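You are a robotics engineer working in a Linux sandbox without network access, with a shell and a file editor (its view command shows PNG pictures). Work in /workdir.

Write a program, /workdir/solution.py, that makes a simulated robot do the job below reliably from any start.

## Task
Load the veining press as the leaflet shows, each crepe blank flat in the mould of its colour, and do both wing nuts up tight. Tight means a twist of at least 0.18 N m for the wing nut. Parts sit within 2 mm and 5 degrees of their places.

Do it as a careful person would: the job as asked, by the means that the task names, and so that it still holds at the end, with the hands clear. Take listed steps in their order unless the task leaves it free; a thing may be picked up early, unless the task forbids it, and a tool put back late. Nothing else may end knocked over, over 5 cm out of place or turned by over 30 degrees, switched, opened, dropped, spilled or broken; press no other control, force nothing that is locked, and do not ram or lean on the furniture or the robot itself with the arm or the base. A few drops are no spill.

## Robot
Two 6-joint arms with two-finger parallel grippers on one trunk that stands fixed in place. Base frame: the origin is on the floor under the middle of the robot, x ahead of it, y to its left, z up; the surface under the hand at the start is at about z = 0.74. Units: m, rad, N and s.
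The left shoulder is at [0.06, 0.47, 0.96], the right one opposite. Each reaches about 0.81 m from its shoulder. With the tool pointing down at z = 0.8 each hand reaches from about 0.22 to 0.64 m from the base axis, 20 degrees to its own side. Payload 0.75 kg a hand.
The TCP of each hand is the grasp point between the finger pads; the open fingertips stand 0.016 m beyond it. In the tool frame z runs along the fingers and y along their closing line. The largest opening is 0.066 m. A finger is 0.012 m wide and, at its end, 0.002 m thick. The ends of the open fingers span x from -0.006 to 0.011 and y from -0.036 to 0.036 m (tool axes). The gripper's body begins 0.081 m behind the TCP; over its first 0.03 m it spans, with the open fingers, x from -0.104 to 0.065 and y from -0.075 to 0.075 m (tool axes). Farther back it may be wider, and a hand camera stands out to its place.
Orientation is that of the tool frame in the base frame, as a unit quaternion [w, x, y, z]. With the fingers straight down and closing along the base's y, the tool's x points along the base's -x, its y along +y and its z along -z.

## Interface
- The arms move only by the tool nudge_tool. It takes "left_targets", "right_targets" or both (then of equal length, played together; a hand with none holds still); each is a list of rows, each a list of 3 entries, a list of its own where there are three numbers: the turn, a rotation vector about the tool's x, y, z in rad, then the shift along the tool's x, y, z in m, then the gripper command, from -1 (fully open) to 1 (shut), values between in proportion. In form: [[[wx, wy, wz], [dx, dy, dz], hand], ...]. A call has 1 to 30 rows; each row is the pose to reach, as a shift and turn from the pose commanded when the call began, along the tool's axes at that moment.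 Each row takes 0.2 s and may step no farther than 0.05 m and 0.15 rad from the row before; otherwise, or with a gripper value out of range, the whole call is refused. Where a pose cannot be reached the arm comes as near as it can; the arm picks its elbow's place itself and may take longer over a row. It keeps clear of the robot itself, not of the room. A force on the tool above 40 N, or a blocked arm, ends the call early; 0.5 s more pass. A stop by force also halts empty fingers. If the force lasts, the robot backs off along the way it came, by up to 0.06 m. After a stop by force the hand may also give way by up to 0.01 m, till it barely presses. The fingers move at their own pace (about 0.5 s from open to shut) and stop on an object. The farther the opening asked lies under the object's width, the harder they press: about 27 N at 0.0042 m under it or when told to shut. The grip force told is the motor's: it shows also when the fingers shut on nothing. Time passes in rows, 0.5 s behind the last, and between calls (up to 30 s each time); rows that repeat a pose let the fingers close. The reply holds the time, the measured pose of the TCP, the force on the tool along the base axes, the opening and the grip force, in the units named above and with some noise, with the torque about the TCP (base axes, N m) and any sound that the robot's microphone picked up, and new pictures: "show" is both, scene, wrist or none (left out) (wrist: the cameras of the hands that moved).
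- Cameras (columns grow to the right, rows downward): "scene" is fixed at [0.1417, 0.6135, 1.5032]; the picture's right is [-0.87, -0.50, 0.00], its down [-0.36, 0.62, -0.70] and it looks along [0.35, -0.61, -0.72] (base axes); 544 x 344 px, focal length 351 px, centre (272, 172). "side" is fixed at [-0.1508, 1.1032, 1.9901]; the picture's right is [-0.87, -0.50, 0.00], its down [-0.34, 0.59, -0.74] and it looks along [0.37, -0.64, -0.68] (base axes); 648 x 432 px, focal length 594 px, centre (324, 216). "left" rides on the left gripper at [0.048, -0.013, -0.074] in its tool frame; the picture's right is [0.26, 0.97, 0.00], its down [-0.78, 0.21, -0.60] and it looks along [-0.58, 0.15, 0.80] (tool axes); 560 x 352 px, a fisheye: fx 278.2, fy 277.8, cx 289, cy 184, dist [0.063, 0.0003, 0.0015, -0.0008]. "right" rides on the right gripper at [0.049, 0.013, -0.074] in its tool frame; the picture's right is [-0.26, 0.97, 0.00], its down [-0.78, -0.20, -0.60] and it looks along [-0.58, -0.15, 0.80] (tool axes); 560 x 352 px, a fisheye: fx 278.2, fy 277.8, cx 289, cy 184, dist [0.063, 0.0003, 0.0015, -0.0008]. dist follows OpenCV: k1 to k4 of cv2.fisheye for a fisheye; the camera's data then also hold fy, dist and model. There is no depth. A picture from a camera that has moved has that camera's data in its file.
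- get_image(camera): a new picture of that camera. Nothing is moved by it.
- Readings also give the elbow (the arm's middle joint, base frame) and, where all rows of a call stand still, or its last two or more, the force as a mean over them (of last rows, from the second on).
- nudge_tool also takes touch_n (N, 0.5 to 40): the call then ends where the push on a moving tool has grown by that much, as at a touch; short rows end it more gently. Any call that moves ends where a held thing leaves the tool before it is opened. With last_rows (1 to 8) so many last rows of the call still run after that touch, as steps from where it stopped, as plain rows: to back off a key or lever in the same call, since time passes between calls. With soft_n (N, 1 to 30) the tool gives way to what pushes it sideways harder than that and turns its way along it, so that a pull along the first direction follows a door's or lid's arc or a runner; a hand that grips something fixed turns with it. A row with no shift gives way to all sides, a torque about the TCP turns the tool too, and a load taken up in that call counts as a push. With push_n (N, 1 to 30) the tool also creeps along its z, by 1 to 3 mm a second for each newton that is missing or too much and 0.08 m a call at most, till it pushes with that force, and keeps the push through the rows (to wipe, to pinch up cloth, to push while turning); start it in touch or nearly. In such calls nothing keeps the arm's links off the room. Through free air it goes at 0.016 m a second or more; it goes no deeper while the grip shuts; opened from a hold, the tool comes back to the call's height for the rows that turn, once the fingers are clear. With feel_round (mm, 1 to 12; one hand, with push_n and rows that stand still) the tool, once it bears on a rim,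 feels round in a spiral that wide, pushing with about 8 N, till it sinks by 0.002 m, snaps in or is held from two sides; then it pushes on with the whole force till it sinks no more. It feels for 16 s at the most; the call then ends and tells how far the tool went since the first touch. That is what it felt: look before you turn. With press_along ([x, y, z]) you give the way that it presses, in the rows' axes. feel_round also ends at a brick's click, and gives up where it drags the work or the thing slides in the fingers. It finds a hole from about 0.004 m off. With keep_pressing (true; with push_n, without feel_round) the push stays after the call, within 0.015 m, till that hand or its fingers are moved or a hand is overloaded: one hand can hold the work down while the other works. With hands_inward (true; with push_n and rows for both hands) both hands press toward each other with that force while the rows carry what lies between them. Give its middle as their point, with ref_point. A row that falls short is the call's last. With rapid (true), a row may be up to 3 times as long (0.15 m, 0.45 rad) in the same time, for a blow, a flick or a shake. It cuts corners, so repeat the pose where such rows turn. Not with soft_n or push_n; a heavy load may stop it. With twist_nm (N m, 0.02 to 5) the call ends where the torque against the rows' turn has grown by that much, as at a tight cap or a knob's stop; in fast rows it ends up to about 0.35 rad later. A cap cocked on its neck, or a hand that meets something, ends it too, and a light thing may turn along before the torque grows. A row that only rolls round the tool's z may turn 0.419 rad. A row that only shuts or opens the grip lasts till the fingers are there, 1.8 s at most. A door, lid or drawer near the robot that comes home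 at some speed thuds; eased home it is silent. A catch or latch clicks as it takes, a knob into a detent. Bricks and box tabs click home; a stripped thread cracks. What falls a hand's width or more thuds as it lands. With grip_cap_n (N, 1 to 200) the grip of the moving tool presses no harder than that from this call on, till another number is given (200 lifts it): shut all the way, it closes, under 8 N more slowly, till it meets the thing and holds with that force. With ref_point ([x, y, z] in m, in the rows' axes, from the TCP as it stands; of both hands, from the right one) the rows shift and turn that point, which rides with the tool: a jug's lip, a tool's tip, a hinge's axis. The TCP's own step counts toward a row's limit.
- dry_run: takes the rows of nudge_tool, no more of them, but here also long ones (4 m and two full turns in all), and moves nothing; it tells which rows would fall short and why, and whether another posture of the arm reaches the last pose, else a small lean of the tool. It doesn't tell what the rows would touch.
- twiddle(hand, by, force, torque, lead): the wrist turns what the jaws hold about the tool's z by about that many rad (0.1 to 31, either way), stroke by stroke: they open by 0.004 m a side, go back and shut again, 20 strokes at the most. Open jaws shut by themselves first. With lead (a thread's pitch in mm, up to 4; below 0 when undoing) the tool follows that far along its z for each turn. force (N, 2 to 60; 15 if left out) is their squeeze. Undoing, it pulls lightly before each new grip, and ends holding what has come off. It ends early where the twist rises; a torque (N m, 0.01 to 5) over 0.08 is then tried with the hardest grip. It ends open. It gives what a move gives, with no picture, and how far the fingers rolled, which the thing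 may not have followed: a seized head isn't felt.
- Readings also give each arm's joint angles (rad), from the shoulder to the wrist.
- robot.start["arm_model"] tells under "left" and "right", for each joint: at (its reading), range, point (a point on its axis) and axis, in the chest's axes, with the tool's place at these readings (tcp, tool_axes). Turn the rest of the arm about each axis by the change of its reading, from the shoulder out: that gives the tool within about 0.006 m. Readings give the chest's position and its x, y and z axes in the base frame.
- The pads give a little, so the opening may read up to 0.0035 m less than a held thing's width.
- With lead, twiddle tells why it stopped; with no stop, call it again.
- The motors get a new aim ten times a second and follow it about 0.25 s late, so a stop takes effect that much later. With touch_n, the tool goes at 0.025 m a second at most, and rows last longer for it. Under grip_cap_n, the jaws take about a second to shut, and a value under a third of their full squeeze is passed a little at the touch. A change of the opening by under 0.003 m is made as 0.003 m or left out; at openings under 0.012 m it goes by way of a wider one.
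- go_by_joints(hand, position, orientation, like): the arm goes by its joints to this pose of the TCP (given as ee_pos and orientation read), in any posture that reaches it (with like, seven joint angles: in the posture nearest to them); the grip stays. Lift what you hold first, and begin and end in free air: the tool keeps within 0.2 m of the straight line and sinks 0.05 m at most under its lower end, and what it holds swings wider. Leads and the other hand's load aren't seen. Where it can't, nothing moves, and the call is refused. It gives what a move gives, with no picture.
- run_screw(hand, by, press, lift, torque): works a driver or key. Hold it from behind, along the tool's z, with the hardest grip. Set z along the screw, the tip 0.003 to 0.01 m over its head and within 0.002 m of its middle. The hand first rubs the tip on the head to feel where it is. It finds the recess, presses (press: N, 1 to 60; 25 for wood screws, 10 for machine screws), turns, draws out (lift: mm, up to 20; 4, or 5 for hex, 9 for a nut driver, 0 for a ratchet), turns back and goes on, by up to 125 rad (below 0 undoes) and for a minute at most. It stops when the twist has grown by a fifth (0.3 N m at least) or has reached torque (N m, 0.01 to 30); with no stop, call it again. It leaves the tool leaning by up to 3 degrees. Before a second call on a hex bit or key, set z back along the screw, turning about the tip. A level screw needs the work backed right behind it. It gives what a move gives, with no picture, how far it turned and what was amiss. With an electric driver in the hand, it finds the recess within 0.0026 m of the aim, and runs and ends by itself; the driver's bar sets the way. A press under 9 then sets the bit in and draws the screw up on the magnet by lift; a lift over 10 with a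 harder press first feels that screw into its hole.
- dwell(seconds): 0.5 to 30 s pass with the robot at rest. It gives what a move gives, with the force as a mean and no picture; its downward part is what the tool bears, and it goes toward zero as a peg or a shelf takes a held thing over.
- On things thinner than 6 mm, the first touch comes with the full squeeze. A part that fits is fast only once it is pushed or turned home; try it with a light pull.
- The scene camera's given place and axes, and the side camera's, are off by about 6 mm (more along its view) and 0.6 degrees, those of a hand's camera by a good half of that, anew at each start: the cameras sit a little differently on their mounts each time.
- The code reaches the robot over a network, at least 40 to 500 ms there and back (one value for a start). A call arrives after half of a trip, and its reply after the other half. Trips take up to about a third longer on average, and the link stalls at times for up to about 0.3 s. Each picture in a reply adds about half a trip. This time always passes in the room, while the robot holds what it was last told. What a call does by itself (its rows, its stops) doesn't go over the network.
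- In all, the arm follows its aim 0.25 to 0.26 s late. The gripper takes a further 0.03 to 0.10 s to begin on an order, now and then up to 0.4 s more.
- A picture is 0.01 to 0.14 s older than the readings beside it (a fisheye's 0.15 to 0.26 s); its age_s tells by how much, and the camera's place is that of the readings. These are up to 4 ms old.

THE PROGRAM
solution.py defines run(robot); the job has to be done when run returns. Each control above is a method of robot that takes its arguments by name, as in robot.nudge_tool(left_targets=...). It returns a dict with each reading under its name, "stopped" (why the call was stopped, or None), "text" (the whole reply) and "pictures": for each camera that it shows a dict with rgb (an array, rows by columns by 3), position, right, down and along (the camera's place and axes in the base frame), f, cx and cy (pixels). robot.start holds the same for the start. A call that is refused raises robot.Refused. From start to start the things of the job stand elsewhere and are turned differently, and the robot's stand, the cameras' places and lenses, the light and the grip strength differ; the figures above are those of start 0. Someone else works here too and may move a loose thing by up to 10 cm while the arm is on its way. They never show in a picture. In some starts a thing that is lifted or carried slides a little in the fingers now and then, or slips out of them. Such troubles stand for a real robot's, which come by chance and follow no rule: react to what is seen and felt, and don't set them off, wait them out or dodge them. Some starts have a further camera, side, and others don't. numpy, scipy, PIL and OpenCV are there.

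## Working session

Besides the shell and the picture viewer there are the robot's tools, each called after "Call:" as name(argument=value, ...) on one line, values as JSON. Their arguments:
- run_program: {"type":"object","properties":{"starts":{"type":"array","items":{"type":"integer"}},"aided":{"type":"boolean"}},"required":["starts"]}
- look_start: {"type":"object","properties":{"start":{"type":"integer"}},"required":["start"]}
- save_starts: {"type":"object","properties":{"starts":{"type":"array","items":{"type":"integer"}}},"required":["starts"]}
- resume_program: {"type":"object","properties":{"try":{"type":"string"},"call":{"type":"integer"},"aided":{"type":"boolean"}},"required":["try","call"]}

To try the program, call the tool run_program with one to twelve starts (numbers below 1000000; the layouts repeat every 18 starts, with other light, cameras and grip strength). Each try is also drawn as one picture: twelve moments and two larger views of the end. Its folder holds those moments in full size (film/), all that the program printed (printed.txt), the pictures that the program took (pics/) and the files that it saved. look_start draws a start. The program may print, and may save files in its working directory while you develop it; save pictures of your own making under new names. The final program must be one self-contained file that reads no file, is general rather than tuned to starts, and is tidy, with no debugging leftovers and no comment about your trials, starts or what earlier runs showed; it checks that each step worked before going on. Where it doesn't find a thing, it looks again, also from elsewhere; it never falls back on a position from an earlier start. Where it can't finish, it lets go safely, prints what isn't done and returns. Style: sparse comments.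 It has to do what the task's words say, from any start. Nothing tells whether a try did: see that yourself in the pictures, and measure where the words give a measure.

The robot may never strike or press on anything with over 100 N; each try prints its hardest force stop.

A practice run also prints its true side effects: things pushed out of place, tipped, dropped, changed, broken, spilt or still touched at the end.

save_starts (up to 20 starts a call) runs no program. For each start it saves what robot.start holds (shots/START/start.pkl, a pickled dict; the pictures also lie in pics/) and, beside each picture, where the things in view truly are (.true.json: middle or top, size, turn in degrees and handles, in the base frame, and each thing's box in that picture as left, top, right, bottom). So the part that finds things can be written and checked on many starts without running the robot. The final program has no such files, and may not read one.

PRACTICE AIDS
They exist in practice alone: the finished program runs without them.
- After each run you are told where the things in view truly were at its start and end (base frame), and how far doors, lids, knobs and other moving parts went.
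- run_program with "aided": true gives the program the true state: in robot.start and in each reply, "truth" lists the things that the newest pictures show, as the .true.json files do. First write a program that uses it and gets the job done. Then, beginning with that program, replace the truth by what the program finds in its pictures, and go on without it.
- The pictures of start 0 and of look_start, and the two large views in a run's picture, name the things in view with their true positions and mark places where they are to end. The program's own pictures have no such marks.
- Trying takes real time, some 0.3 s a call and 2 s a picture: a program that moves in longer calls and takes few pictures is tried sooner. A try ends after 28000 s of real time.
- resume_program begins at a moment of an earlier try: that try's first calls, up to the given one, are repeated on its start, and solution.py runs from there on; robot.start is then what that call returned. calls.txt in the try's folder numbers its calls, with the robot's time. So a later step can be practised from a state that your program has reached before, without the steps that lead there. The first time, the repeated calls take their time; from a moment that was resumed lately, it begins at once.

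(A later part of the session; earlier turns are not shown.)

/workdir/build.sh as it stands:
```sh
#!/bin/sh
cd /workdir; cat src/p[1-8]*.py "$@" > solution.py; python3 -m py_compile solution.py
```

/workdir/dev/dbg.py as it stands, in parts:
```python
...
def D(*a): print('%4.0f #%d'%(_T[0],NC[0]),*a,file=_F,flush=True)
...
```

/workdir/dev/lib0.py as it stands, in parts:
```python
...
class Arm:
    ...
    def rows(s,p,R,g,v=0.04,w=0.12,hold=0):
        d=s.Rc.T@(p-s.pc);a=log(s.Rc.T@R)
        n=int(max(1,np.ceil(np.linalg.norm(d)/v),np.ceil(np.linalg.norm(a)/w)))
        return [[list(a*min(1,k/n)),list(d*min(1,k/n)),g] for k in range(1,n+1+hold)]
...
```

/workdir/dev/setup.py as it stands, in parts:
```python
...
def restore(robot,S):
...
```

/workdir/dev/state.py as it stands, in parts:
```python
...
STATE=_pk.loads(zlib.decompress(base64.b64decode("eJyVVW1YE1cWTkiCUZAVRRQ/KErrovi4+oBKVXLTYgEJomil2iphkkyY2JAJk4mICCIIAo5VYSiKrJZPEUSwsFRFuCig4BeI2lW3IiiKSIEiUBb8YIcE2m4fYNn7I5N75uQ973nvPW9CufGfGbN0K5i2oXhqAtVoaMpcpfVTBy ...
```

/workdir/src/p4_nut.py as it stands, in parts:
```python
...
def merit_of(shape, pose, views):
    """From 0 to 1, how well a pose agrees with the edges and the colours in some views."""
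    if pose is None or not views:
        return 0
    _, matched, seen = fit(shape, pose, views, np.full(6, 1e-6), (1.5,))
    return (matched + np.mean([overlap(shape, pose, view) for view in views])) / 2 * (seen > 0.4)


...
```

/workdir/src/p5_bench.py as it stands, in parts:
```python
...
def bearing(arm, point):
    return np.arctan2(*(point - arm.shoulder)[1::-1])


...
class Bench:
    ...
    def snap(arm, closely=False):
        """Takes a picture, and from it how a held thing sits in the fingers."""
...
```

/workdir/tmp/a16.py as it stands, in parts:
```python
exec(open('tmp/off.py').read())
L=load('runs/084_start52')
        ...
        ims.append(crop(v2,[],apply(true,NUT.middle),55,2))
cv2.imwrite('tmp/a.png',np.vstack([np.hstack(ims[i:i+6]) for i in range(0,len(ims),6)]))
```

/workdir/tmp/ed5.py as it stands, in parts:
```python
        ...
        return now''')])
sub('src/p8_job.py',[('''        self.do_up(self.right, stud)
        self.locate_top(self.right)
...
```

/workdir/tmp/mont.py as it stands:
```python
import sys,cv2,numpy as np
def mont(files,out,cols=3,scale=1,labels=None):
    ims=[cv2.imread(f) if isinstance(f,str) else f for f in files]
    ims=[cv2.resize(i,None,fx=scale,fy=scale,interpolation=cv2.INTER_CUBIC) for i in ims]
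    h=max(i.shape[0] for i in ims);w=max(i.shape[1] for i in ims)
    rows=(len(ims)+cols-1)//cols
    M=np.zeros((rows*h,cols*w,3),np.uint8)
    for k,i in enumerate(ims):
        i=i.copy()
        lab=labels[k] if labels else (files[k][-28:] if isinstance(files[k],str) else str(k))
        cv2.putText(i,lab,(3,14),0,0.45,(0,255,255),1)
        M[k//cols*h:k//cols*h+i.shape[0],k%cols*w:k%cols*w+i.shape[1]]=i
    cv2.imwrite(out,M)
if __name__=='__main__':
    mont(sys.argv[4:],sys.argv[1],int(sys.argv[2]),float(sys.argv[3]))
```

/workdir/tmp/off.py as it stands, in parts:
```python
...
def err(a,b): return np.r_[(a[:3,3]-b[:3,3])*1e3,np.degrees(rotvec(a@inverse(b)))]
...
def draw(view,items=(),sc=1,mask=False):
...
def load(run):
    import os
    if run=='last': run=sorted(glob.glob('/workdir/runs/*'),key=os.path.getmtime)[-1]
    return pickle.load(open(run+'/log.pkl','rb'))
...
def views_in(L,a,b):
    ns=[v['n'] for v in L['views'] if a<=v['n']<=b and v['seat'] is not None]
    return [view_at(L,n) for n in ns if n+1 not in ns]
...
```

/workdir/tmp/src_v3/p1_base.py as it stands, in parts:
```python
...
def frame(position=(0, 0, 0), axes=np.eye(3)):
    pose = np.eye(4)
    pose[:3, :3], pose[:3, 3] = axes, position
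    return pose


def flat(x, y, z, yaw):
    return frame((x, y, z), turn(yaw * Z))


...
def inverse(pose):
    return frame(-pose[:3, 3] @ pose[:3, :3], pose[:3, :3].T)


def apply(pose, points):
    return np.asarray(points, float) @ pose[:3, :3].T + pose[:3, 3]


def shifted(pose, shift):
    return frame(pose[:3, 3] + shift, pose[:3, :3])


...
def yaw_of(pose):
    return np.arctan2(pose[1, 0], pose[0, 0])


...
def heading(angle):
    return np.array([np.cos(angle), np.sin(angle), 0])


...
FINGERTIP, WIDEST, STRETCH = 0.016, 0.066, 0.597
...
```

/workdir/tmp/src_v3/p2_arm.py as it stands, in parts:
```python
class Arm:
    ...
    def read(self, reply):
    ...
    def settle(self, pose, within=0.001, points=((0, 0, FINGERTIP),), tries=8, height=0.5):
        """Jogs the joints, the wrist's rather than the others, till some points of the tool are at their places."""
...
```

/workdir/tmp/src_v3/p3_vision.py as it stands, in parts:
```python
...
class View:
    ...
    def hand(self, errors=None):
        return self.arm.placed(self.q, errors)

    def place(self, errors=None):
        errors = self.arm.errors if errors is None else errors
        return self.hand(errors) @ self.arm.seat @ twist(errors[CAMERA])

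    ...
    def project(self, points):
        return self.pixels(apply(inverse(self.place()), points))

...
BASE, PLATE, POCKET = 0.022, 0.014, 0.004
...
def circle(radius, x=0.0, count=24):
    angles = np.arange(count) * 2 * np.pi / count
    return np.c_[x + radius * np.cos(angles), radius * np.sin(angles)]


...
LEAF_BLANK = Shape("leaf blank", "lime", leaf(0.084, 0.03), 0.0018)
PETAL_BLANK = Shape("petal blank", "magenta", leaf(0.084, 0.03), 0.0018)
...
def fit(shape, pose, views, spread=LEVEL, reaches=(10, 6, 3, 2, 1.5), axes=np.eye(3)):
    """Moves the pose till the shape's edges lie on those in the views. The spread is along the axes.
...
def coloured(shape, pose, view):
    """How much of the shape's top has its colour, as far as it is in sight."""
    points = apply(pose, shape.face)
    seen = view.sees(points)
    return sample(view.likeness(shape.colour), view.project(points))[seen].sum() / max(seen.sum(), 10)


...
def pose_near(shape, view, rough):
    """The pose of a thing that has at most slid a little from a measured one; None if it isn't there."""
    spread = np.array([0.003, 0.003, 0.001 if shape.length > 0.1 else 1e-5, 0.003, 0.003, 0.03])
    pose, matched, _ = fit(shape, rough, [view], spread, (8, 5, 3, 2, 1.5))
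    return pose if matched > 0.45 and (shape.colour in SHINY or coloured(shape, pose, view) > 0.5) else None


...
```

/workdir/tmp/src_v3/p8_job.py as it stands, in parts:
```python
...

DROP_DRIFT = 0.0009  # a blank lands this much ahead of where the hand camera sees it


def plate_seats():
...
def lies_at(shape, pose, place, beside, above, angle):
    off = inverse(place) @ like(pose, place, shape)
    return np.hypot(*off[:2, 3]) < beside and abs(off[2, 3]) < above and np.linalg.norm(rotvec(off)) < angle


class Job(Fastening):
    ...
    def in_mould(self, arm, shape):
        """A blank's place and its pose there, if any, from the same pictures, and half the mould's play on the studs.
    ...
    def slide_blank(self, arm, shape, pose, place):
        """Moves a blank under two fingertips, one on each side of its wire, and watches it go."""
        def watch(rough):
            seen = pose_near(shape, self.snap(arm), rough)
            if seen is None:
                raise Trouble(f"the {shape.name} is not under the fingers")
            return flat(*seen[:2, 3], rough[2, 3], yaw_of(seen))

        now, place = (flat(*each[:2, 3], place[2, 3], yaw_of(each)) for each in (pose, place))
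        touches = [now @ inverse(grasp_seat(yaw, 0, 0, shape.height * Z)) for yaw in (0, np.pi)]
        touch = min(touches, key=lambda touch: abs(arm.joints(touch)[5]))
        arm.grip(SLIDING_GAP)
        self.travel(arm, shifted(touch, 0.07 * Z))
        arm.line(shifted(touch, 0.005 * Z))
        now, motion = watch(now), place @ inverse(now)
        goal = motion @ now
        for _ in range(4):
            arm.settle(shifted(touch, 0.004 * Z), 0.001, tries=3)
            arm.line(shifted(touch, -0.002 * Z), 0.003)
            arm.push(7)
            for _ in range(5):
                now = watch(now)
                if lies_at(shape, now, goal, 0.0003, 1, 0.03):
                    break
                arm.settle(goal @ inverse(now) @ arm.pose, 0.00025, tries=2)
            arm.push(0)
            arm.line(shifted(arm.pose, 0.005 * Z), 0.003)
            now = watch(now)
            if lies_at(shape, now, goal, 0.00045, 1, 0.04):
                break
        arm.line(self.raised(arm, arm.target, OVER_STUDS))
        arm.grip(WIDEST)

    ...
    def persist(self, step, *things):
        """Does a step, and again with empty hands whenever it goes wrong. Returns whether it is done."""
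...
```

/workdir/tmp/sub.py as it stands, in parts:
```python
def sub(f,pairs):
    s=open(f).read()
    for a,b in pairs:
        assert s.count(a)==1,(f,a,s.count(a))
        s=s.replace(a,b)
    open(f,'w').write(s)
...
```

```bash
cd /workdir; echo --- 61; awk '/put_washer_1 OK/{p=1} p' runs/085_start61/dbg.txt | grep -vE "hold \[|locate_top|pressure plate|recover" | cut -c1-170 | head -60; echo --- 57;  awk '/put_washer_1 OK/{p=1} p' runs/085_start57/dbg.txt | grep -vE "hold \[|locate_top|pressure plate|recover" | grep -B3 -A2 '!!' | cut -c1-170 | head -40
```

```text
--- 61
1415 #701 == put_washer_1 OK
1434 #709 measure right wing nut -> (449.5 -357.4 766.1 yaw 62.8 tilt 90.9 roll 18)
1434 #709 pick right wing nut at (449.5 -357.4 766.1 yaw 62.8 tilt 90.9 roll 18) toolz [ 0.12  0.27 -0.96] tooly [ 0.89 -0.45 -0.02] seat [ 0.05 -6.   16.  ]
1451 #717   STOP right stopped in row 5 (right hand): the held thing left the tool; the commanded pose is now the measured one
1453 #719 !! TROUBLE the wing nut is not in the fingers as it was
1475 #731 measure right wing nut -> (447.4 -357.5 766.5 yaw 66.9 tilt 90.0 roll 18)
1475 #731 pick right wing nut at (447.4 -357.5 766.5 yaw 66.9 tilt 90.0 roll 18) toolz [ 0.12  0.27 -0.96] tooly [-0.92  0.39 -0.  ] seat [-0.06  6.   16.  ]
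1492 #740    held wing nut m 0.82 moved [ 1.24  0.19  0.   -0.    0.    6.49]
1492 #740    picked open 11.8 vs plan [ 0.2  -0.42  0.33 -0.02 -0.15  6.34]
1498 #742    held wing nut m 0.86 moved [ 2.24 -0.77  1.89 -1.56  0.87  0.04]
1504 #744 setting_down nut (312.4 -35.5 821.8 yaw -165.1 tilt 28.5 roll 0) toolz [-0.23  0.86 -0.45] q [0.69 0.61 1.93 1.64 0.94 2.27]
1524 #753 put_aside right -> None
1545 #762 measure right wing nut -> (312.2 -39.6 817.5 yaw -165.8 tilt 0.0 roll -0)
1545 #762 pick right wing nut at (312.2 -39.6 817.5 yaw -165.8 tilt 0.0 roll 0) toolz [ 0.  0. -1.] tooly [-0.25  0.97  0.  ] seat [ 0.  0. 19.]
1567 #772    picked open 14.8 vs plan [-0.76  0.06  0.77  0.26 -0.21 -0.32]
1576 #776 locate_press right (311.6 -35.2 740.0 yaw 4.0 tilt 0.0 roll 0) moved [-0.82  0.37  0.33] strain 0.004
1600 #791    hover miss 0.97
1638 #809 nut_on_stud right -> (377.4 -34.7 826.8 yaw 82.5 tilt 0.0 roll -0)
1839 #922   STOP right stopped in row 11 (right hand): the torque grew by the amount asked; the commanded pose is now the measured one
1846 #927 run_down right -> True
1863 #934 nut_on_stud right -> (377.0 -35.5 820.8 yaw 174.6 tilt 0.0 roll -0)
1896 #958 tighten True [0.11, 0.05, 0.01, -0.07, 0.08, 0.19, 0.25, 0.28, 0.36, 0.41] idle 0.06
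1896 #958 == put_nut_0 OK
1916 #966 measure right wing nut -> (603.1 -173.6 748.3 yaw -179.9 tilt 90.2 roll -2)
1916 #966 pick right wing nut at (603.1 -173.6 748.3 yaw -179.9 tilt 90.2 roll -2) toolz [ 0.2  -0.   -0.98] tooly [ 0. -1.  0.] seat [-0.66  6.   16.  ]
1933 #970 !! TROUBLE the right arm does not reach
1958 #981 measure right wing nut -> (603.4 -173.6 747.9 yaw -177.6 tilt 90.0 roll 0)
1958 #981 pick right wing nut at (603.4 -173.6 747.9 yaw -177.6 tilt 90.0 roll 0) toolz [ 0.2   0.01 -0.98] tooly [-0.04  1.   -0.  ] seat [ 0.8 -6.  16. ]
1979 #991    held wing nut m 0.65 moved [ 1.72 -1.36  0.    0.    0.    2.96]
1979 #991    picked open 10.9 vs plan [ 1.46 -0.47  1.64 -0.29 -0.22  3.  ]
1985 #993    held wing nut m 0.80 moved [  0.46   0.58   1.17  -0.38 -17.    -0.63]
1989 #995 setting_down nut (311.6 -38.8 821.5 yaw -166.3 tilt 26.7 roll -2) toolz [-0.28  0.84 -0.45] q [ 0.66  0.64  1.87  1.54  0.99 -0.83]
2005 #1002 put_aside right -> None
2022 #1009 measure right wing nut -> (310.3 -43.0 817.7 yaw 11.2 tilt 0.0 roll -0)
2022 #1009 pick right wing nut at (310.3 -43.0 817.7 yaw 11.2 tilt 0.0 roll 0) toolz [ 0.  0. -1.] tooly [-0.19  0.98  0.  ] seat [ 0.  0. 19.]
2039 #1019    picked open 14.8 vs plan [ 0.6   0.12  0.39  0.18  0.17 -0.92]
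2048 #1023 locate_press right (311.4 -38.5 740.0 yaw 1.9 tilt 0.0 roll -0) moved [-0.25  0.34 -0.  ] strain 0.007
2056 #1025    held wing nut m 0.74 moved [ -1.13   0.39   0.22  -2.86  -5.52 -11.  ]
2075 #1037    hover miss 0.38
2078 #1039    held wing nut m 0.87 moved [ -1.15  -0.02   0.15   1.58  -6.33 -10.84]
2096 #1052    hover miss 0.39
2108 #1061    hover miss 0.37
2112 #1064 !! TROUBLE a wing nut has tipped in the fingers
2130 #1071 setting_down nut (311.9 -39.4 818.0 yaw 103.6 tilt 0.0 roll -0) toolz [ 0.02 -0.19 -0.98] q [ 1.08  0.77  1.15 -0.12  1.38 -0.27]
2149 #1079 put_aside right -> None
2166 #1087 measure right wing nut -> (312.4 -40.2 817.7 yaw -76.9 tilt 0.0 roll 0)
2166 #1087 pick right wing nut at (312.4 -40.2 817.7 yaw -76.9 tilt 0.0 roll 0) toolz [ 0.  0. -1.] tooly [-0.97 -0.23  0.  ] seat [ 0.  0. 19.]
2187 #1098    picked open 14.8 vs plan [-0.05  0.24  0.34 -0.21  0.26  0.08]
2196 #1102 locate_press right (311.2 -38.7 740.0 yaw 2.4 tilt 0.0 roll -0) moved [-0.69  0.66 -0.  ] strain 0.007
2207 #1105    held wing nut m 0.73 moved [-1.99 -0.59  1.25  0.96 -3.65 33.01]
2207 #1105 !! TROUBLE the right arm does not reach
2224 #1110    held wing nut m 0.91 moved [ 0.03  0.18  0.    0.    0.01 -6.9 ]
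2233 #1113    held wing nut m 0.77 moved [ 1.41  0.53  0.   -0.    0.   -2.95]
2233 #1113 setting_down nut (311.6 -39.3 818.0 yaw -144.0 tilt 0.0 roll 0) toolz [-0.05 -0.04 -1.  ] q [1.03 0.69 1.29 0.02 1.21 0.01]
2250 #1121 put_aside right -> None
2268 #1131 measure right wing nut -> (312.1 -38.8 817.5 yaw -143.3 tilt 0.0 roll 0)
2268 #1131 pick right wing nut at (312.1 -38.8 817.5 yaw -143.3 tilt 0.0 roll 0) toolz [ 0.  0. -1.] tooly [-0.6  0.8  0. ] seat [ 0.  0. 19.]
2288 #1141    picked open 14.8 vs plan [-0.4   0.08  0.34  0.18 -0.29 -0.42]
2296 #1145 locate_press right (311.1 -38.3 740.0 yaw 2.3 tilt 0.0 roll -0) moved [-0.59  0.95 -0.  ] strain 0.007
2315 #1155    hover miss 0.35
--- 57
1332 #666 == put_washer_1 OK
1347 #672 measure right wing nut -> (609.7 -451.8 748.3 yaw 8.7 tilt 90.0 roll 17)
1347 #672 pick right wing nut at (609.7 -451.8 748.3 yaw 8.7 tilt 90.0 roll 17) toolz [-0.   0.1 -1. ] tooly [ 1. -0.  0.] seat [ 8.85 -1.37  9.49]
1384 #695 !! TROUBLE the fingers missed the wing nut
1403 #705 measure right wing nut -> (614.2 -451.0 747.8 yaw 10.2 tilt 90.1 roll -17)
1403 #705 pick right wing nut at (614.2 -451.0 747.8 yaw 10.2 tilt 90.1 roll -17) toolz [-0.   0.1 -1. ] tooly [-1.  0. -0.] seat [-8.81  1.59  9.47]
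--
1817 #949    picked open 10.8 vs plan [ 2.06 -0.15  0.35  0.09 -0.28  0.43]
1820 #950   STOP right stopped in row 7 (right hand): the held thing left the tool; the commanded pose is now the measured one
1821 #951 put_aside right TROUBLE the right arm was stopped on its way
1821 #951 !! TROUBLE the right arm was stopped on its way
1839 #962 measure right wing nut -> (500.2 -182.1 739.2 yaw -70.3 tilt 0.0 roll -0)
1839 #962 pick right wing nut at (500.2 -182.1 739.2 yaw -70.3 tilt 0.0 roll 0) toolz [ 0.  0. -1.] tooly [-0.94 -0.34  0.  ] seat [ 0.  0. 19.]
```

```bash
cd /workdir; awk '/bring_board OK/{p=1} /COVER|cover mould/{if(p)exit} p' runs/085_start63/dbg.txt | grep -vE "hold \[|locate_top|recover" | cut -c1-160 | head -90
```

```text
 524 #229 == bring_board OK
 538 #235 measure left leaf mould -> (557.7 250.7 766.1 yaw 83.4 tilt 0.6 roll -0)
 538 #235 pick left leaf mould at (557.7 250.7 766.1 yaw 83.4 tilt 0.6 roll -0) toolz [-0.02 -0.1  -0.99] tooly [-0.99  0.11  0.01] seat [ 0.3   0.   13.01]
 554 #244   STOP left stopped in row 5 (left hand): the held thing left the tool; the commanded pose is now the measured one
 554 #245 !! TROUBLE the leaf mould is not in the fingers as it was
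 585 #261 measure_leaning left leaf mould -> (555.5 252.8 766.4 yaw 82.8 tilt 0.1 roll 0)
 585 #261 measure left leaf mould -> (555.5 252.8 766.4 yaw 82.8 tilt 0.1 roll 0)
 585 #261 pick left leaf mould at (555.5 252.8 766.4 yaw 82.8 tilt 0.1 roll 0) toolz [-0.01 -0.1  -1.  ] tooly [-0.99  0.13 -0.  ] seat [ 0.3   0.   13.01]
 608 #271    held leaf mould m 0.97 moved [ 0.38  0.21 -0.85 -0.09  0.19 -0.15]
 608 #271    picked open 49.1 vs plan [ 0.59  0.08 -0.98 -0.5   0.24 -0.39]
 618 #274    held leaf mould m 0.95 moved [ 0.51 -0.23  3.69  1.6   2.28  0.76]
 623 #277 locate_press left (308.6 -31.2 740.0 yaw 5.0 tilt 0.0 roll -0) moved [-0.18 -0.21  0.1 ] strain -0.000
 642 #292    hover miss 0.32
 664 #304 measure left leaf mould -> (308.3 -31.6 762.1 yaw 4.9 tilt 0.3 roll -0)
 664 #304 == stack_plate_leaf_mould OK
 681 #309 measure right leaf blank -> (627.0 -271.7 766.5 yaw -84.4 tilt 0.7 roll -0)
 681 #309 pick right leaf blank at (627.0 -271.7 766.5 yaw -84.4 tilt 0.7 roll -0) toolz [-0.    0.14 -0.99] tooly [1.   0.1  0.01] seat [-0.2   0.   12.44]
 702 #323    held leaf blank m 0.89 moved [ 1.19  0.48 -0.32  0.39 -1.35  0.31]
 702 #323    picked open 29.9 vs plan [ 1.17  0.06 -0.42  0.92 -1.16  0.26]
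 716 #329    held leaf blank m 0.86 moved [ 0.76 -0.17  0.82 -0.86 -6.09 -1.09]
 716 #329 measure right leaf mould -> (308.9 -31.7 762.0 yaw 4.9 tilt 0.0 roll -0)
 726 #333    held leaf blank m 0.86 moved [-0.55  0.22 -1.17 -0.56  6.76  0.82]
 759 #355 in_mould (308.8 -31.0 771.8 yaw 4.8 tilt 0.0 roll 0) [-0.71 -0.78  0.64 -0.11 -0.1  -0.01] play [-0.08  0.33 -0.  ]
 861 #451 slide_blank right leaf blank -> None
 879 #459 in_mould (308.8 -30.9 771.8 yaw 4.7 tilt 0.0 roll 0) [-0.52 -2.45  0.57  0.11 -0.43 -0.12] play [-0.04  0.18 -0.  ]
 992 #567 slide_blank right leaf blank -> None
1008 #574 in_mould (309.0 -30.3 771.5 yaw 4.8 tilt 0.0 roll 0) [ 0.12 -1.38  0.74 -0.4  -0.2  -0.17] play [-0.19 -0.47 -0.  ]
1118 #679 slide_blank right leaf blank -> None
1133 #688 in_mould (308.8 -30.2 771.9 yaw 4.8 tilt 0.0 roll 0) [-0.27 -1.28  0.34  2.95 -0.02  0.32] play [-0.26 -0.35 -0.  ]
1239 #786 slide_blank right leaf blank -> None
1255 #794 in_mould (309.0 -30.3 771.6 yaw 4.7 tilt 0.0 roll 0) [-0.34 -1.54  0.5   0.09 -0.3  -0.03] play [-0.15 -0.44 -0.  ]
1337 #871 slide_blank right leaf blank TROUBLE the leaf blank is not under the fingers
1337 #871 !! TROUBLE the leaf blank is not under the fingers
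1351 #880 measure right leaf blank -> (308.5 -33.1 772.5 yaw 4.5 tilt 0.5 roll -0)
1364 #888 in_mould (308.5 -30.3 771.9 yaw 4.6 tilt 0.0 roll 0) [-0.81 -2.6   0.83  0.05 -0.78 -0.03] play [-0.01 -0.43 -0.  ]
1380 #900 slide_blank right leaf blank TROUBLE the leaf blank is not under the fingers
1380 #900 !! TROUBLE the leaf blank is not under the fingers
1394 #909 measure right leaf blank -> (310.4 -30.7 771.5 yaw 5.4 tilt 1.5 roll 0)
1415 #916 in_mould (308.7 -30.0 771.8 yaw 4.7 tilt 0.0 roll 0) [ 1.37 -0.24  0.37  0.21  0.03 -0.47] play [ 0.08 -0.42 -0.  ]
1443 #938 slide_blank right leaf blank -> None
1460 #946 in_mould (308.5 -30.2 771.6 yaw 4.7 tilt 0.0 roll 0) [ 0.33 -0.04  0.24  0.6  -0.2  -0.13] play [-0.03 -0.37 -0.  ]
1460 #946 == lay_blank_leaf_blank OK
1475 #951 measure left petal mould -> (406.5 268.4 766.5 yaw 83.4 tilt 1.0 roll -0)
1475 #951 pick left petal mould at (406.5 268.4 766.5 yaw 83.4 tilt 1.0 roll -0) toolz [-0.03 -0.1  -0.99] tooly [-0.99  0.12  0.02] seat [ 0.3   0.   13.01]
1494 #963    held petal mould m 0.97 moved [ 0.85  0.02 -0.72  1.13 -0.49  0.36]
1494 #963    picked open 49.1 vs plan [ 0.78  0.04 -0.59  0.92 -0.85  0.29]
1500 #965    held petal mould m 0.97 moved [-0.96  0.16  0.19 -0.15  0.38 -0.18]
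1505 #967 locate_press left (308.2 -30.9 740.0 yaw 5.1 tilt 0.0 roll -0) moved [-0.68  0.73  0.25] strain -0.001
1522 #981    hover miss 0.36
1546 #994 measure left petal mould -> (307.8 -30.3 775.7 yaw 5.0 tilt 0.2 roll 0)
1546 #994 == stack_plate_petal_mould OK
1560 #999 measure right petal blank -> (562.4 -277.5 766.5 yaw -85.0 tilt 0.3 roll 0)
1560 #999 pick right petal blank at (562.4 -277.5 766.5 yaw -85.0 tilt 0.3 roll 0) toolz [ 0.01  0.   -1.  ] tooly [1.   0.09 0.01] seat [ 0.   0.  12.5]
1577 #1009    picked open 29.5 vs plan [ 0.99 -0.03 -1.23  1.04  0.06 -0.  ]
1590 #1014    held petal blank m 0.80 moved [ 0.33  0.03  4.36 -1.28 -3.48 -0.38]
1590 #1014 measure right petal mould -> (308.0 -30.5 776.0 yaw 4.9 tilt 0.0 roll -0)
1624 #1033 in_mould (308.5 -30.0 785.7 yaw 4.9 tilt 0.0 roll 0) [-1.38 -0.41  0.43  0.89 -0.82 -0.53] play [ 0.12 -0.17 -0.  ]
1646 #1049 slide_blank right petal blank -> None
1665 #1057 in_mould (308.5 -29.9 785.7 yaw 4.9 tilt 0.0 roll 0) [ 0.46 -0.31  0.47  0.14  0.2   0.08] play [ 0.1  -0.12 -0.  ]
1665 #1057 == lay_blank_petal_blank OK
```

```bash
cd /workdir; cat > tmp/a17.py <<'E'
exec(open('tmp/off.py').read())
L=load('runs/085_start63')
now=flat(.3081,-.0318,.7718,np.radians(4.7));ims=[]
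vs=views_in(L,357,452)
for k,v in enumerate(vs):
    spread = np.array([0.003, 0.003, 1e-5, 0.003, 0.003, 0.03])
    p,m,s=fit(LEAF_BLANK,now,[v],spread,(8,5,3,2,1.5))
    tip=apply(v.hand(),(0,0,FINGERTIP))
    print(v.n,'blank',p[:2,3]*1e3,'yaw %.1f m %.2f s %.2f'%(np.degrees(yaw_of(p)),m,s),'tip',tip*1e3)
    now=flat(*p[:2,3],now[2,3],yaw_of(p))
    if k in (0,1,3,5,6,12,18,len(vs)-1):
        im=draw(v,[(LEAF_BLANK,p)],2);u=(v.project(now[:3,3])*2).astype(int)
        im=cv2.copyMakeBorder(im,400,400,400,400,0)[u[1]+400-200:u[1]+400+300,u[0]+400-160:u[0]+400+160].copy();cv2.putText(im,str(v.n),(5,20),0,0.7,(255,255,255),2);ims.append(im)
cv2.imwrite('tmp/a.png',np.vstack([np.hstack(ims[i:i+4]) for i in range(0,8,4)]))
E
python3 tmp/a17.py
```

```text
359 blank [307.44 -32.75] yaw 3.6 m 0.77 s 0.54 tip [306.25 -32.43 777.97]
364 blank [307.75 -32.17] yaw 3.8 m 0.87 s 0.54 tip [307.44 -31.78 774.81]
367 blank [307.89 -32.06] yaw 3.8 m 0.83 s 0.54 tip [307.56 -31.68 774.75]
370 blank [307.84 -32.19] yaw 3.9 m 0.90 s 0.54 tip [307.52 -31.76 774.87]
373 blank [307.94 -31.96] yaw 3.8 m 0.73 s 0.54 tip [307.54 -31.53 774.87]
376 blank [307.97 -31.89] yaw 3.8 m 0.77 s 0.54 tip [307.6  -31.46 774.83]
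379 blank [307.96 -32.96] yaw 3.7 m 0.77 s 0.54 tip [306.86 -33.22 777.66]
383 blank [308.82 -31.69] yaw 3.8 m 0.77 s 0.54 tip [307.46 -32.1  774.63]
386 blank [308.59 -32.11] yaw 3.8 m 0.79 s 0.52 tip [307.02 -32.56 774.76]
389 blank [308.37 -32.5 ] yaw 3.8 m 0.80 s 0.54 tip [306.75 -32.94 774.79]
392 blank [308.28 -32.15] yaw 3.7 m 0.79 s 0.52 tip [306.69 -32.6  774.78]
395 blank [308.1  -32.21] yaw 3.5 m 0.77 s 0.54 tip [306.62 -32.62 774.78]
400 blank [307.79 -32.84] yaw 3.6 m 0.93 s 0.54 tip [306.   -33.93 778.75]
406 blank [308.13 -32.55] yaw 3.7 m 0.77 s 0.54 tip [307.23 -32.87 774.77]
410 blank [307.9  -32.61] yaw 3.5 m 0.84 s 0.55 tip [306.89 -32.83 774.75]
413 blank [307.91 -32.66] yaw 3.6 m 0.87 s 0.55 tip [306.75 -33.13 774.88]
416 blank [307.86 -32.89] yaw 3.5 m 0.93 s 0.52 tip [306.81 -33.3  774.9 ]
421 blank [308.19 -32.9 ] yaw 3.3 m 0.80 s 0.54 tip [307.09 -33.17 775.14]
426 blank [307.64 -33.87] yaw 3.3 m 0.86 s 0.52 tip [305.78 -34.96 777.79]
431 blank [307.15 -33.89] yaw 3.5 m 0.87 s 0.54 tip [308.52 -31.95 774.93]
435 blank [308.03 -33.13] yaw 3.7 m 0.80 s 0.54 tip [309.46 -31.05 774.96]
438 blank [308.34 -32.34] yaw 3.7 m 0.83 s 0.54 tip [309.55 -30.32 774.88]
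441 blank [307.86 -32.51] yaw 3.6 m 0.87 s 0.54 tip [309.27 -30.52 774.91]
444 blank [308.21 -32.2 ] yaw 3.9 m 0.74 s 0.55 tip [309.37 -30.24 774.89]
449 blank [308.62 -33.64] yaw 3.6 m 0.69 s 0.52 tip [309.04 -32.04 778.52]
452 blank [309.14 -33.51] yaw 4.4 m 0.88 s 1.00 tip [307.98 -32.86 847.83]
```

View /workdir/tmp/a.png

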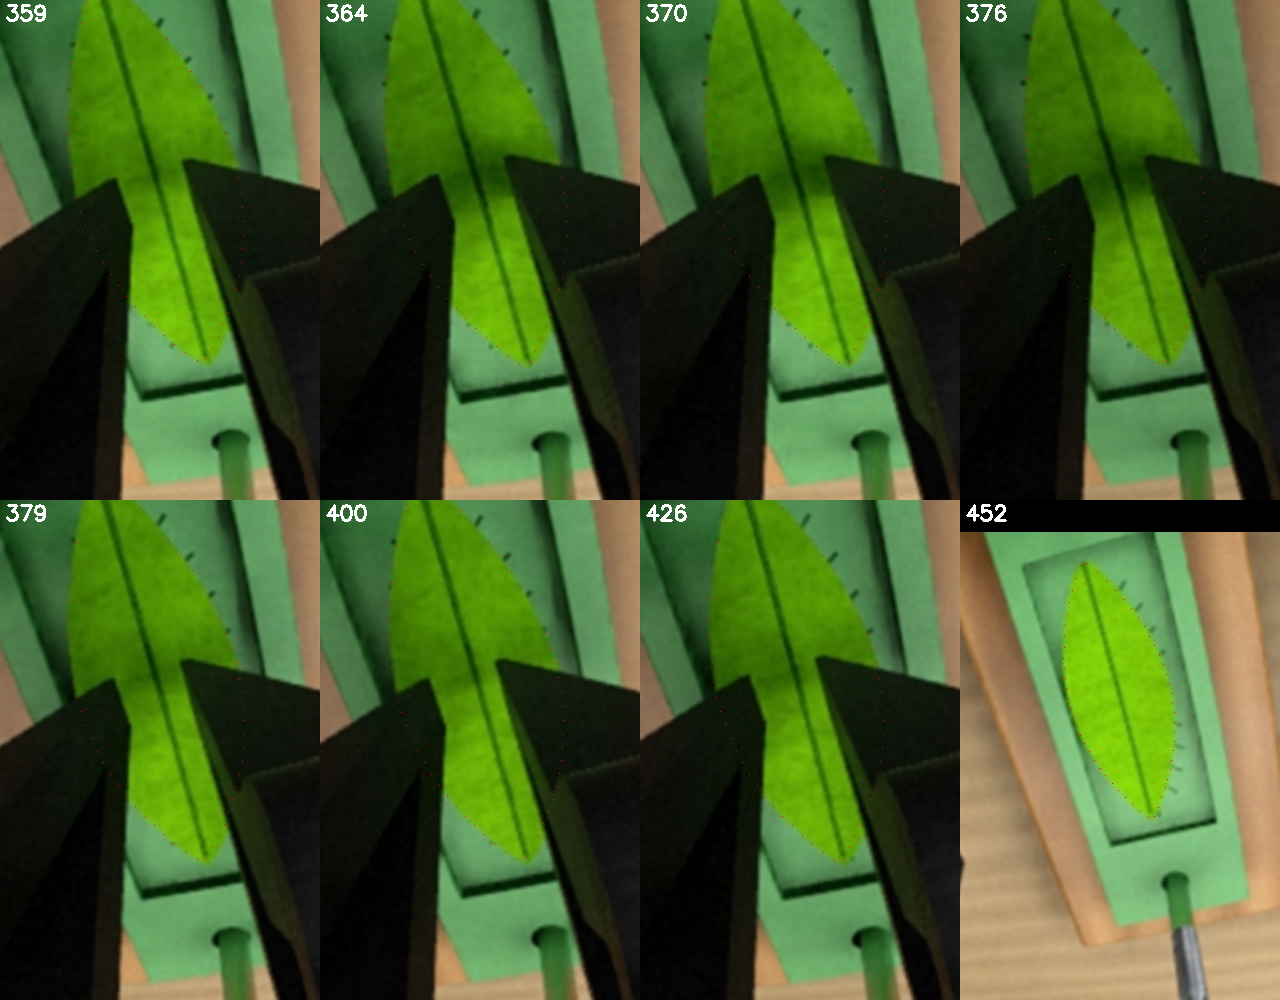

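```bash
cd /workdir; grep -h -B1 "slide_blank.*TROUBLE" runs/082_start4[37]/dbg.txt | cut -c1-130; cat > tmp/a18.py <<'E'
exec(open('tmp/off.py').read())
import re
ims=[]
for run in ('085_start63','082_start43','082_start47'):
    L=load('runs/'+run)
    for l in open('runs/%s/dbg.txt'%run):
        m=re.match(r'\s*\d+ #(\d+) in_mould \(([-\d.]+) ([-\d.]+) ([-\d.]+) yaw ([-\d.]+).*?\[(.*?)\]',l)
        if m:
            d=np.array(m[6].split(),float);n0=int(m[1]);start=flat((float(m[2])+d[0])/1e3,(float(m[3])+d[1])/1e3,float(m[4])/1e3,np.radians(float(m[5])+d[5]))
        m=re.match(r'\s*\d+ #(\d+) slide_blank right (\w+) blank TROUBLE',l)
        if not m: continue
        shape=LEAF_BLANK if m[2]=='leaf' else PETAL_BLANK;now=start;rows=[]
        for v in views_in(L,n0+1,int(m[1])):
            p,mm,s=fit(shape,now,[v],np.array([0.003, 0.003, 1e-5, 0.003, 0.003, 0.03]),(8,5,3,2,1.5))
            rows.append((v,p,mm,s,now));now=flat(*p[:2,3],now[2,3],yaw_of(p))
        for v,p,mm,s,was in rows[-2:]:
            print(run,v.n,err(p,was),'m %.2f s %.2f col %.2f'%(mm,s,coloured(shape,p,v)),'tip',apply(v.hand(),(0,0,FINGERTIP))*1e3)
            im=draw(v,[(shape,p)],2);u=(v.project(was[:3,3])*2).astype(int)
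            im=cv2.copyMakeBorder(im,400,400,400,400,0)[u[1]+400-240:u[1]+400+220,u[0]+400-160:u[0]+400+160].copy();cv2.putText(im,str(v.n),(5,20),0,0.7,(255,255,255),2);ims.append(im)
cv2.imwrite('tmp/a.png',np.vstack([np.hstack(ims[i:i+4]) for i in range(0,8,4)]))
E
python3 tmp/a18.py
```

```text
 719 #313 in_mould (305.1 -7.6 771.7 yaw 148.5 tilt 0.0 roll 0) [ 0.6  -0.99  0.56  0.09 -0.18 -0.12] play [ 0.09 -0.32 -0.  ]
 763 #347 slide_blank right leaf blank TROUBLE the leaf blank is not under the fingers
--
1126 #603 in_mould (309.2 -25.7 786.0 yaw 2.4 tilt 0.0 roll 0) [-0.77 -1.1   0.5   0.41 -0.45 -0.07] play [ 0.29  0.31 -0.  ]
1148 #618 slide_blank right petal blank TROUBLE the petal blank is not under the fingers
085_start63 865 [-0.42 -0.12  0.    0.   -0.01  0.04] m 0.80 s 0.54 col 0.98 tip [308.85 -32.62 774.79]
085_start63 871 [ 0.82 -1.28  0.   -0.   -0.01  0.41] m 0.48 s 0.52 col 1.00 tip [308.12 -34.17 777.79]
085_start63 896 [ 0.03  0.19  0.    0.   -0.01  0.1 ] m 0.86 s 0.52 col 1.00 tip [308.86 -31.83 774.8 ]
085_start63 900 [-0.64  1.29  0.   -0.   -0.02 -0.73] m 0.48 s 0.55 col 0.99 tip [310.14 -29.18 775.14]
082_start43 341 [-0.73 -1.36  0.    0.01  0.02  0.2 ] m 0.69 s 0.62 col 1.00 tip [302.62 -12.26 778.7 ]
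082_start43 347 [-0.44  1.01 -0.   -0.01 -0.01 -1.29] m 0.17 s 0.64 col 0.97 tip [304.56  -4.62 775.44]
082_start47 614 [-0.29 -0.92  0.    0.   -0.01 -0.04] m 0.79 s 0.59 col 0.82 tip [309.07 -26.31 788.91]
082_start47 618 [-2.4   0.06 -0.    0.    0.   -0.59] m 0.26 s 0.70 col 0.75 tip [311.17 -23.51 789.1 ]
```

View /workdir/tmp/a.png

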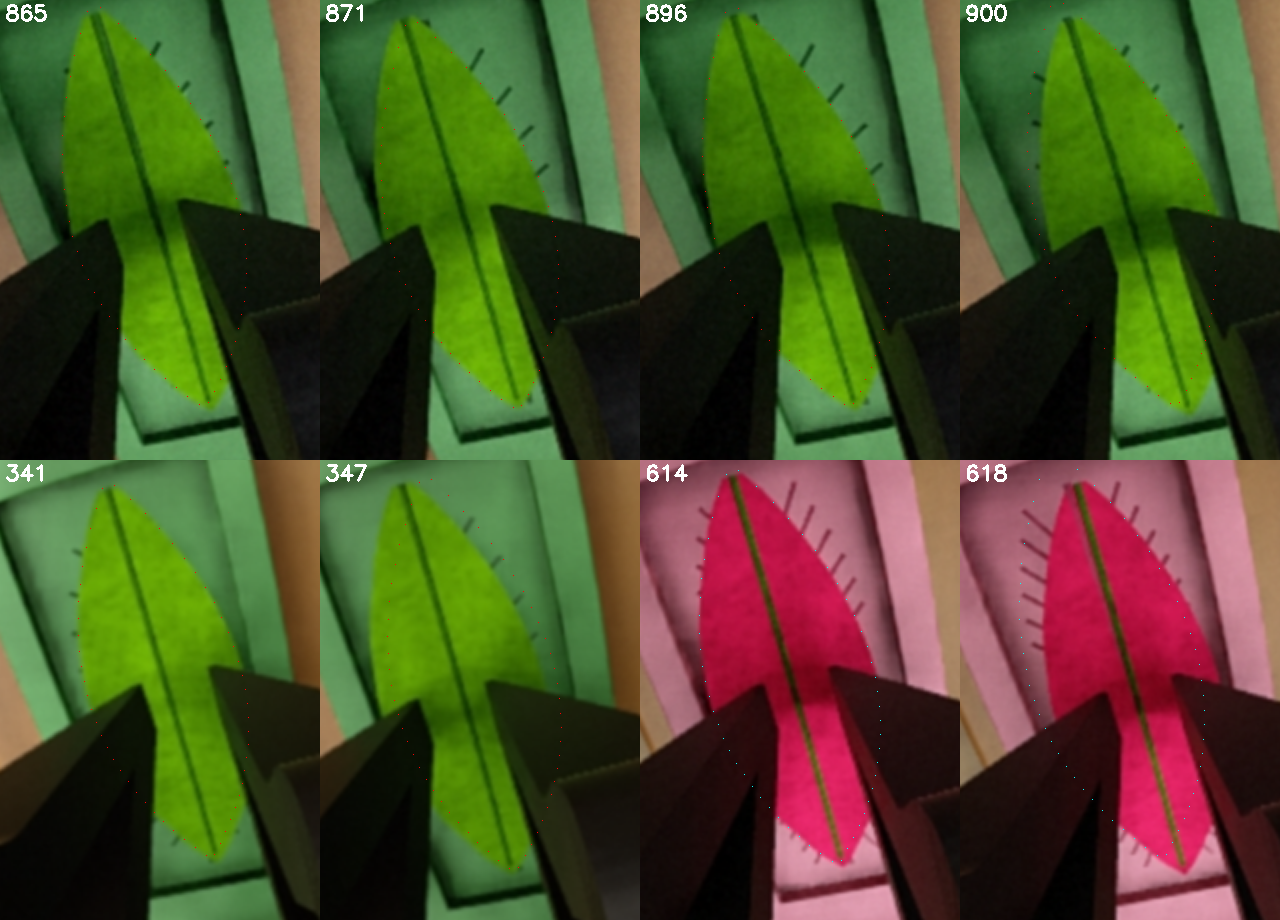

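```bash
cd /workdir; cat > tmp/a19.py <<'E'
exec(open('tmp/off.py').read())
import re
from multiprocessing import Pool
def job(run):
    L=load(run);out={}
    for l in open(run+'/dbg.txt'):
        m=re.match(r'\s*\d+ #(\d+) in_mould \(([-\d.]+) ([-\d.]+) ([-\d.]+) yaw ([-\d.]+).*?\[(.*?)\]',l)
        if m and len(m[6].split())==6:
            d=np.array(m[6].split(),float);n0=int(m[1]);start=flat((float(m[2])+d[0])/1e3,(float(m[3])+d[1])/1e3,float(m[4])/1e3,np.radians(float(m[5])+d[5]))
        m=re.match(r'\s*\d+ #(\d+) slide_blank right (\w+) blank',l)
        if not m: continue
        shape=LEAF_BLANK if m[2]=='leaf' else PETAL_BLANK;now=start;lastz=None;lasttip=None
        for v in views_in(L,n0+1,int(m[1])):
            seen=[pose_near(shape,v,shifted(now,(x,y,0))) for x,y in [(0,0),*circle(0.003,count=8)]]
            p=max(seen,key=lambda p:merit_of(shape,p,[v]))
            if p is None: print(run,v.n,'LOST');break
            tip=apply(v.hand(),(0,0,FINGERTIP))
            if lasttip is not None and tip[2]-lasttip[2]>0.0015: out.setdefault(m[2],[]).append(np.round((p-now)[:2,3]*1e3,1))
            now=flat(*p[:2,3],now[2,3],yaw_of(p));lasttip=tip
    return run[-2:],out
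with Pool(2) as p:
    for r,o in p.map(job,sorted(glob.glob('runs/08[245]_*'))):
        for k,d in o.items(): print(r,k,' '.join('(%.1f %.1f)'%tuple(x) for x in d))
E
time python3 tmp/a19.py
```

```text
43 leaf (-0.7 -1.3) (-1.0 -0.4) (-0.1 -0.2) (-0.3 -0.2) (0.4 -0.1)
44 leaf (-0.4 -0.9) (0.2 -0.7) (-0.0 -0.2)
45 petal (0.1 -0.5) (-0.4 -0.5) (-0.3 -0.8) (-0.0 -0.6) (0.0 -0.6) (-0.8 -0.9) (0.2 -0.2) (0.4 -0.2)
46 petal (-1.3 -1.3)
47 leaf (-0.7 -0.9) (-0.1 -0.2) (-0.9 0.1) (0.5 -0.4) (0.4 -0.1) (0.0 -0.4) (-0.1 -0.1) (-0.3 -0.4) (-0.3 -0.5) (-0.0 -0.6) (-0.4 -0.6)
49 leaf (-0.5 -0.8) (0.6 0.0)
49 petal (0.0 -0.5) (0.3 0.5) (-0.2 0.2)
51 petal (0.1 -0.3)
52 petal (-1.8 -2.0) (-0.2 -0.8) (-0.4 -0.8) (-0.4 -0.6)
54 leaf (-1.3 -0.8) (-0.3 -0.4) (0.4 -0.1)
54 petal (-0.5 -0.2)
55 leaf (-0.6 -0.8) (-0.5 -0.9) (-0.5 -0.8) (-0.4 -0.5)
56 leaf (-0.2 -0.6) (0.1 -0.7) (0.4 -0.2) (-0.8 -0.9) (-0.2 -0.5) (0.2 -0.5) (-0.0 -0.1)
56 petal (-1.1 -0.9) (-0.0 -0.2) (0.4 -0.6) (0.1 -0.8) (-1.6 -1.4) (-0.4 -0.2) (-0.5 -1.4) (-0.3 -0.4)
62 leaf (-1.0 -0.4) (-0.3 -0.1)
57 petal (-0.1 0.0)
59 petal (0.8 -0.0)
60 leaf (-0.4 -1.5) (-0.6 -1.1) (-0.6 -0.3) (0.2 -0.6)
61 leaf (-0.3 0.0) (-0.2 -0.3)
61 petal (-0.5 -0.4) (-0.5 -0.1) (-0.0 -0.7) (-0.0 0.2)
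63 leaf (-0.4 -1.3) (-0.5 -0.7) (-0.6 -1.0) (-0.3 -1.8) (-0.3 -1.2) (-0.3 -1.2) (-0.7 -1.3) (-0.0 -0.6) (-0.3 -0.3) (-0.8 -2.2) (0.0 -1.2) (-0.1 -1.0) (-0.1 -0.7) (-0.4 -1.0) (-0.0 -1.0) (-0.2 -1.0) (0.2 -0.7) (-0.3 -0.9) (-1.0 -2.3) (0.0 -0.5)
63 petal (0.1 -0.2)
65 leaf (-0.4 0.4) (-0.3 -0.7) (-0.1 -0.5) (-0.5 -1.3) (-0.5 -0.4)
real	0m35.356s
user	0m54.994s
sys	0m1.592s
```

```bash
cd /workdir; python3 - <<'E'
exec(open('tmp/sub.py').read())
sub('src/p8_job.py', [
("""DROP_DRIFT = 0.0009  # a blank lands this much ahead of where the hand camera sees it
""", """DROP_DRIFT = 0.0009  # a blank lands this much ahead of where the hand camera sees it
LIFT_DRIFT = 0.0006  # fingertips that stop pressing draw it about this much toward the shoulder
"""),
("""            seen = pose_near(shape, self.snap(arm), rough)
            if seen is None:
""", """            view, shifts = self.snap(arm), [(0, 0), *circle(0.003, count=8)]
            seen = max((pose_near(shape, view, shifted(rough, (x, y, 0))) for x, y in shifts),
                       key=lambda found: merit_of(shape, found, [view]))
            if seen is None:
"""),
("""        goal = motion @ now
        for _ in range(4):
            arm.settle(""", """        goal, drift = motion @ now, -LIFT_DRIFT * heading(bearing(arm, place[:3, 3]))
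        for attempt in range(4):
            aim = shifted(goal, -drift)
            arm.settle("""),
("""                if lies_at(shape, now, goal, 0.0003, 1, 0.03):
                    break
                arm.settle(goal @ inverse(now) @ arm.pose, 0.00025, tries=2)
""", """                if lies_at(shape, now, aim, 0.0003, 1, 0.03):
                    break
                arm.settle(aim @ inverse(now) @ arm.pose, 0.00025, tries=2)
"""),
("""            if lies_at(shape, now, goal, 0.00045, 1, 0.04):
                break
""", """            if lies_at(shape, now, goal, 0.00045, 1, 0.04):
                break
            drift += (np.clip((now - aim)[:3, 3], -0.002, 0.002) - drift) / (attempt + 2)
""")])
E
awk 'length>120' src/*; cat dev/e48.py; cat tmp/emb.py; ls runs/085_start63; sed -n 20,36p dev/setup.py | cut -c1-260
```

```text
@guarded
def run(robot):
    J=restore(robot,STATE)
    a=J.right;nut=NUTS[1]
    for k in range(14):
        try:
            pose=J.locate(a,nut);blocks=J.blocks(nut);best={}
            for grips in (nut_grips,rough_grips):
                for risk,(seat,opening,pair) in sorted(grips(pose),key=lambda o:o[0]):
                    if J.feasible(a,pose@inverse(seat),opening,blocks): best[grips.__name__]=risk,seat,opening,pair;break
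            D('>>',P6(pose),'dist %.3f'%np.linalg.norm((pose[:3,3]-a.shoulder)[:2]),{n:round(b[0],2) for n,b in best.items()})
            if not best: break
            use='nut_grips' if 'nut_grips' in best and (best['nut_grips'][0]<1.0 or 'rough_grips' not in best) else 'rough_grips'
            risk,seat,opening,pair=best[use]
            J.pick(a,nut,pose,seat,opening,12,0.012)
            D('>> OK',use,'open %.1f'%(a.opening*1e3))
            goal=frame((0.715,-0.39+0.03*np.sin(2.4*k),0.785),pointing(0.12+0.3*np.cos(3*k),0.55))
            J.travel(a,goal);J.snap(a)
            D('>> carried open %.1f'%(a.opening*1e3))
            J.loose[nut]=flat(0.725,goal[1,3],TABLE,0);J.release(a,a.opening+0.015)
        except Trouble as e:
            D('>> FAIL',e)
            if a.held is not None: a.grip(WIDEST)
            J.recover(a)
import sys,base64,zlib
b=base64.b64encode(zlib.compress(open(sys.argv[1],'rb').read())).decode()
open('/workdir/dev/state.py','w').write('\nimport base64,zlib\nSTATE=_pk.loads(zlib.decompress(base64.b64decode("%s")))\n'%b)
bring_board.pkl
bring_press.pkl
calls.txt
check_nut_0.pkl
dbg.txt
film
film.png
join_arms.pkl
lay_blank_leaf_blank.pkl
lay_blank_petal_blank.pkl
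log.pkl
note_nuts.pkl
pics
printed.txt
put_nut_0.pkl
put_nut_1.pkl
put_washer_0.pkl
put_washer_1.pkl
return_board.pkl
solution.py
stack_plate_cover_mould.pkl
stack_plate_leaf_mould.pkl
stack_plate_petal_mould.pkl
stack_plate_pressure_plate.pkl
survey_left.pkl
survey_right.pkl
withdraw.pkl
def save(J,name):
    import copy
    S={k:v for k,v in J.__dict__.items() if k not in('left','right','arms','parked','loose','top','random')}
    S['loose']={key(k):v for k,v in J.loose.items()};S['top']=J.top and J.top.name;S['parked']=[a.side for a in J.parked]
    for a in(J.left,J.right): S[a.side]={k:v for k,v in a.__dict__.items() if k not in('robot','groups','view','reply','held')}
    _pk.dump(S,open(name+'.pkl','wb'));0
def restore(robot,S):
    J=Job.__new__(Job);J.__dict__.update(S);J.random=np.random.default_rng(1);J.washered={True:[0,1],False:[]}[S['washered']] if isinstance(S['washered'],bool) else S['washered']
    by={key(s):s for s in [*globals().values(),*WASHERS,*NUTS] if isinstance(s,(Shape,Nut))}
    J.loose={by[k]:v for k,v in S['loose'].items() if k in by};J.top=by.get(S['top'])
    for side in('left','right'):
        a=Arm.__new__(Arm);a.__dict__.update(S[side]);a.pinched=a.pressing=0;a.robot=robot;a.groups=[];a.view=a.held=None;a.reply=robot.start;a.read(robot.start);setattr(J,side,a)
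    J.arms=J.left,J.right
    J.parked={getattr(J,s) for s in S['parked']}
    for a in J.arms: a.resync()
    J.parked={a for a in J.arms if abs(a.pose[1,3])>0.39 and a.pose[2,3]>0.97}
    return J
```

```bash
cd /workdir; python3 tmp/emb.py runs/085_start63/stack_plate_leaf_mould.pkl; cat > dev/e49.py <<'E'

@guarded
def run(robot):
    J=restore(robot,STATE)
    a=J.right;s=LEAF_BLANK
    J.persist(J.lay_blank,s)
    for k in range(6):
        J.loose[s]=J.press@frame((0,0,J.stack-POCKET))
        place,pose,play=J.in_mould(a,s)
        off=0.002*heading(2.4*k)
        D('>> off',off*1e3)
        J.slide_blank(a,s,pose,shifted(place,off))
        J.persist(J.lay_blank,s)
E
./build.sh dev/dbg.py dev/setup.py dev/state.py dev/e49.py; sed -n 303,306p runs/085_start63/calls.txt | cut -c1-100
```

```text
303 663.1 s nudge_tool
304 663.9 s nudge_tool
305 669.8 s nudge_tool
306 673.9 s nudge_tool
```

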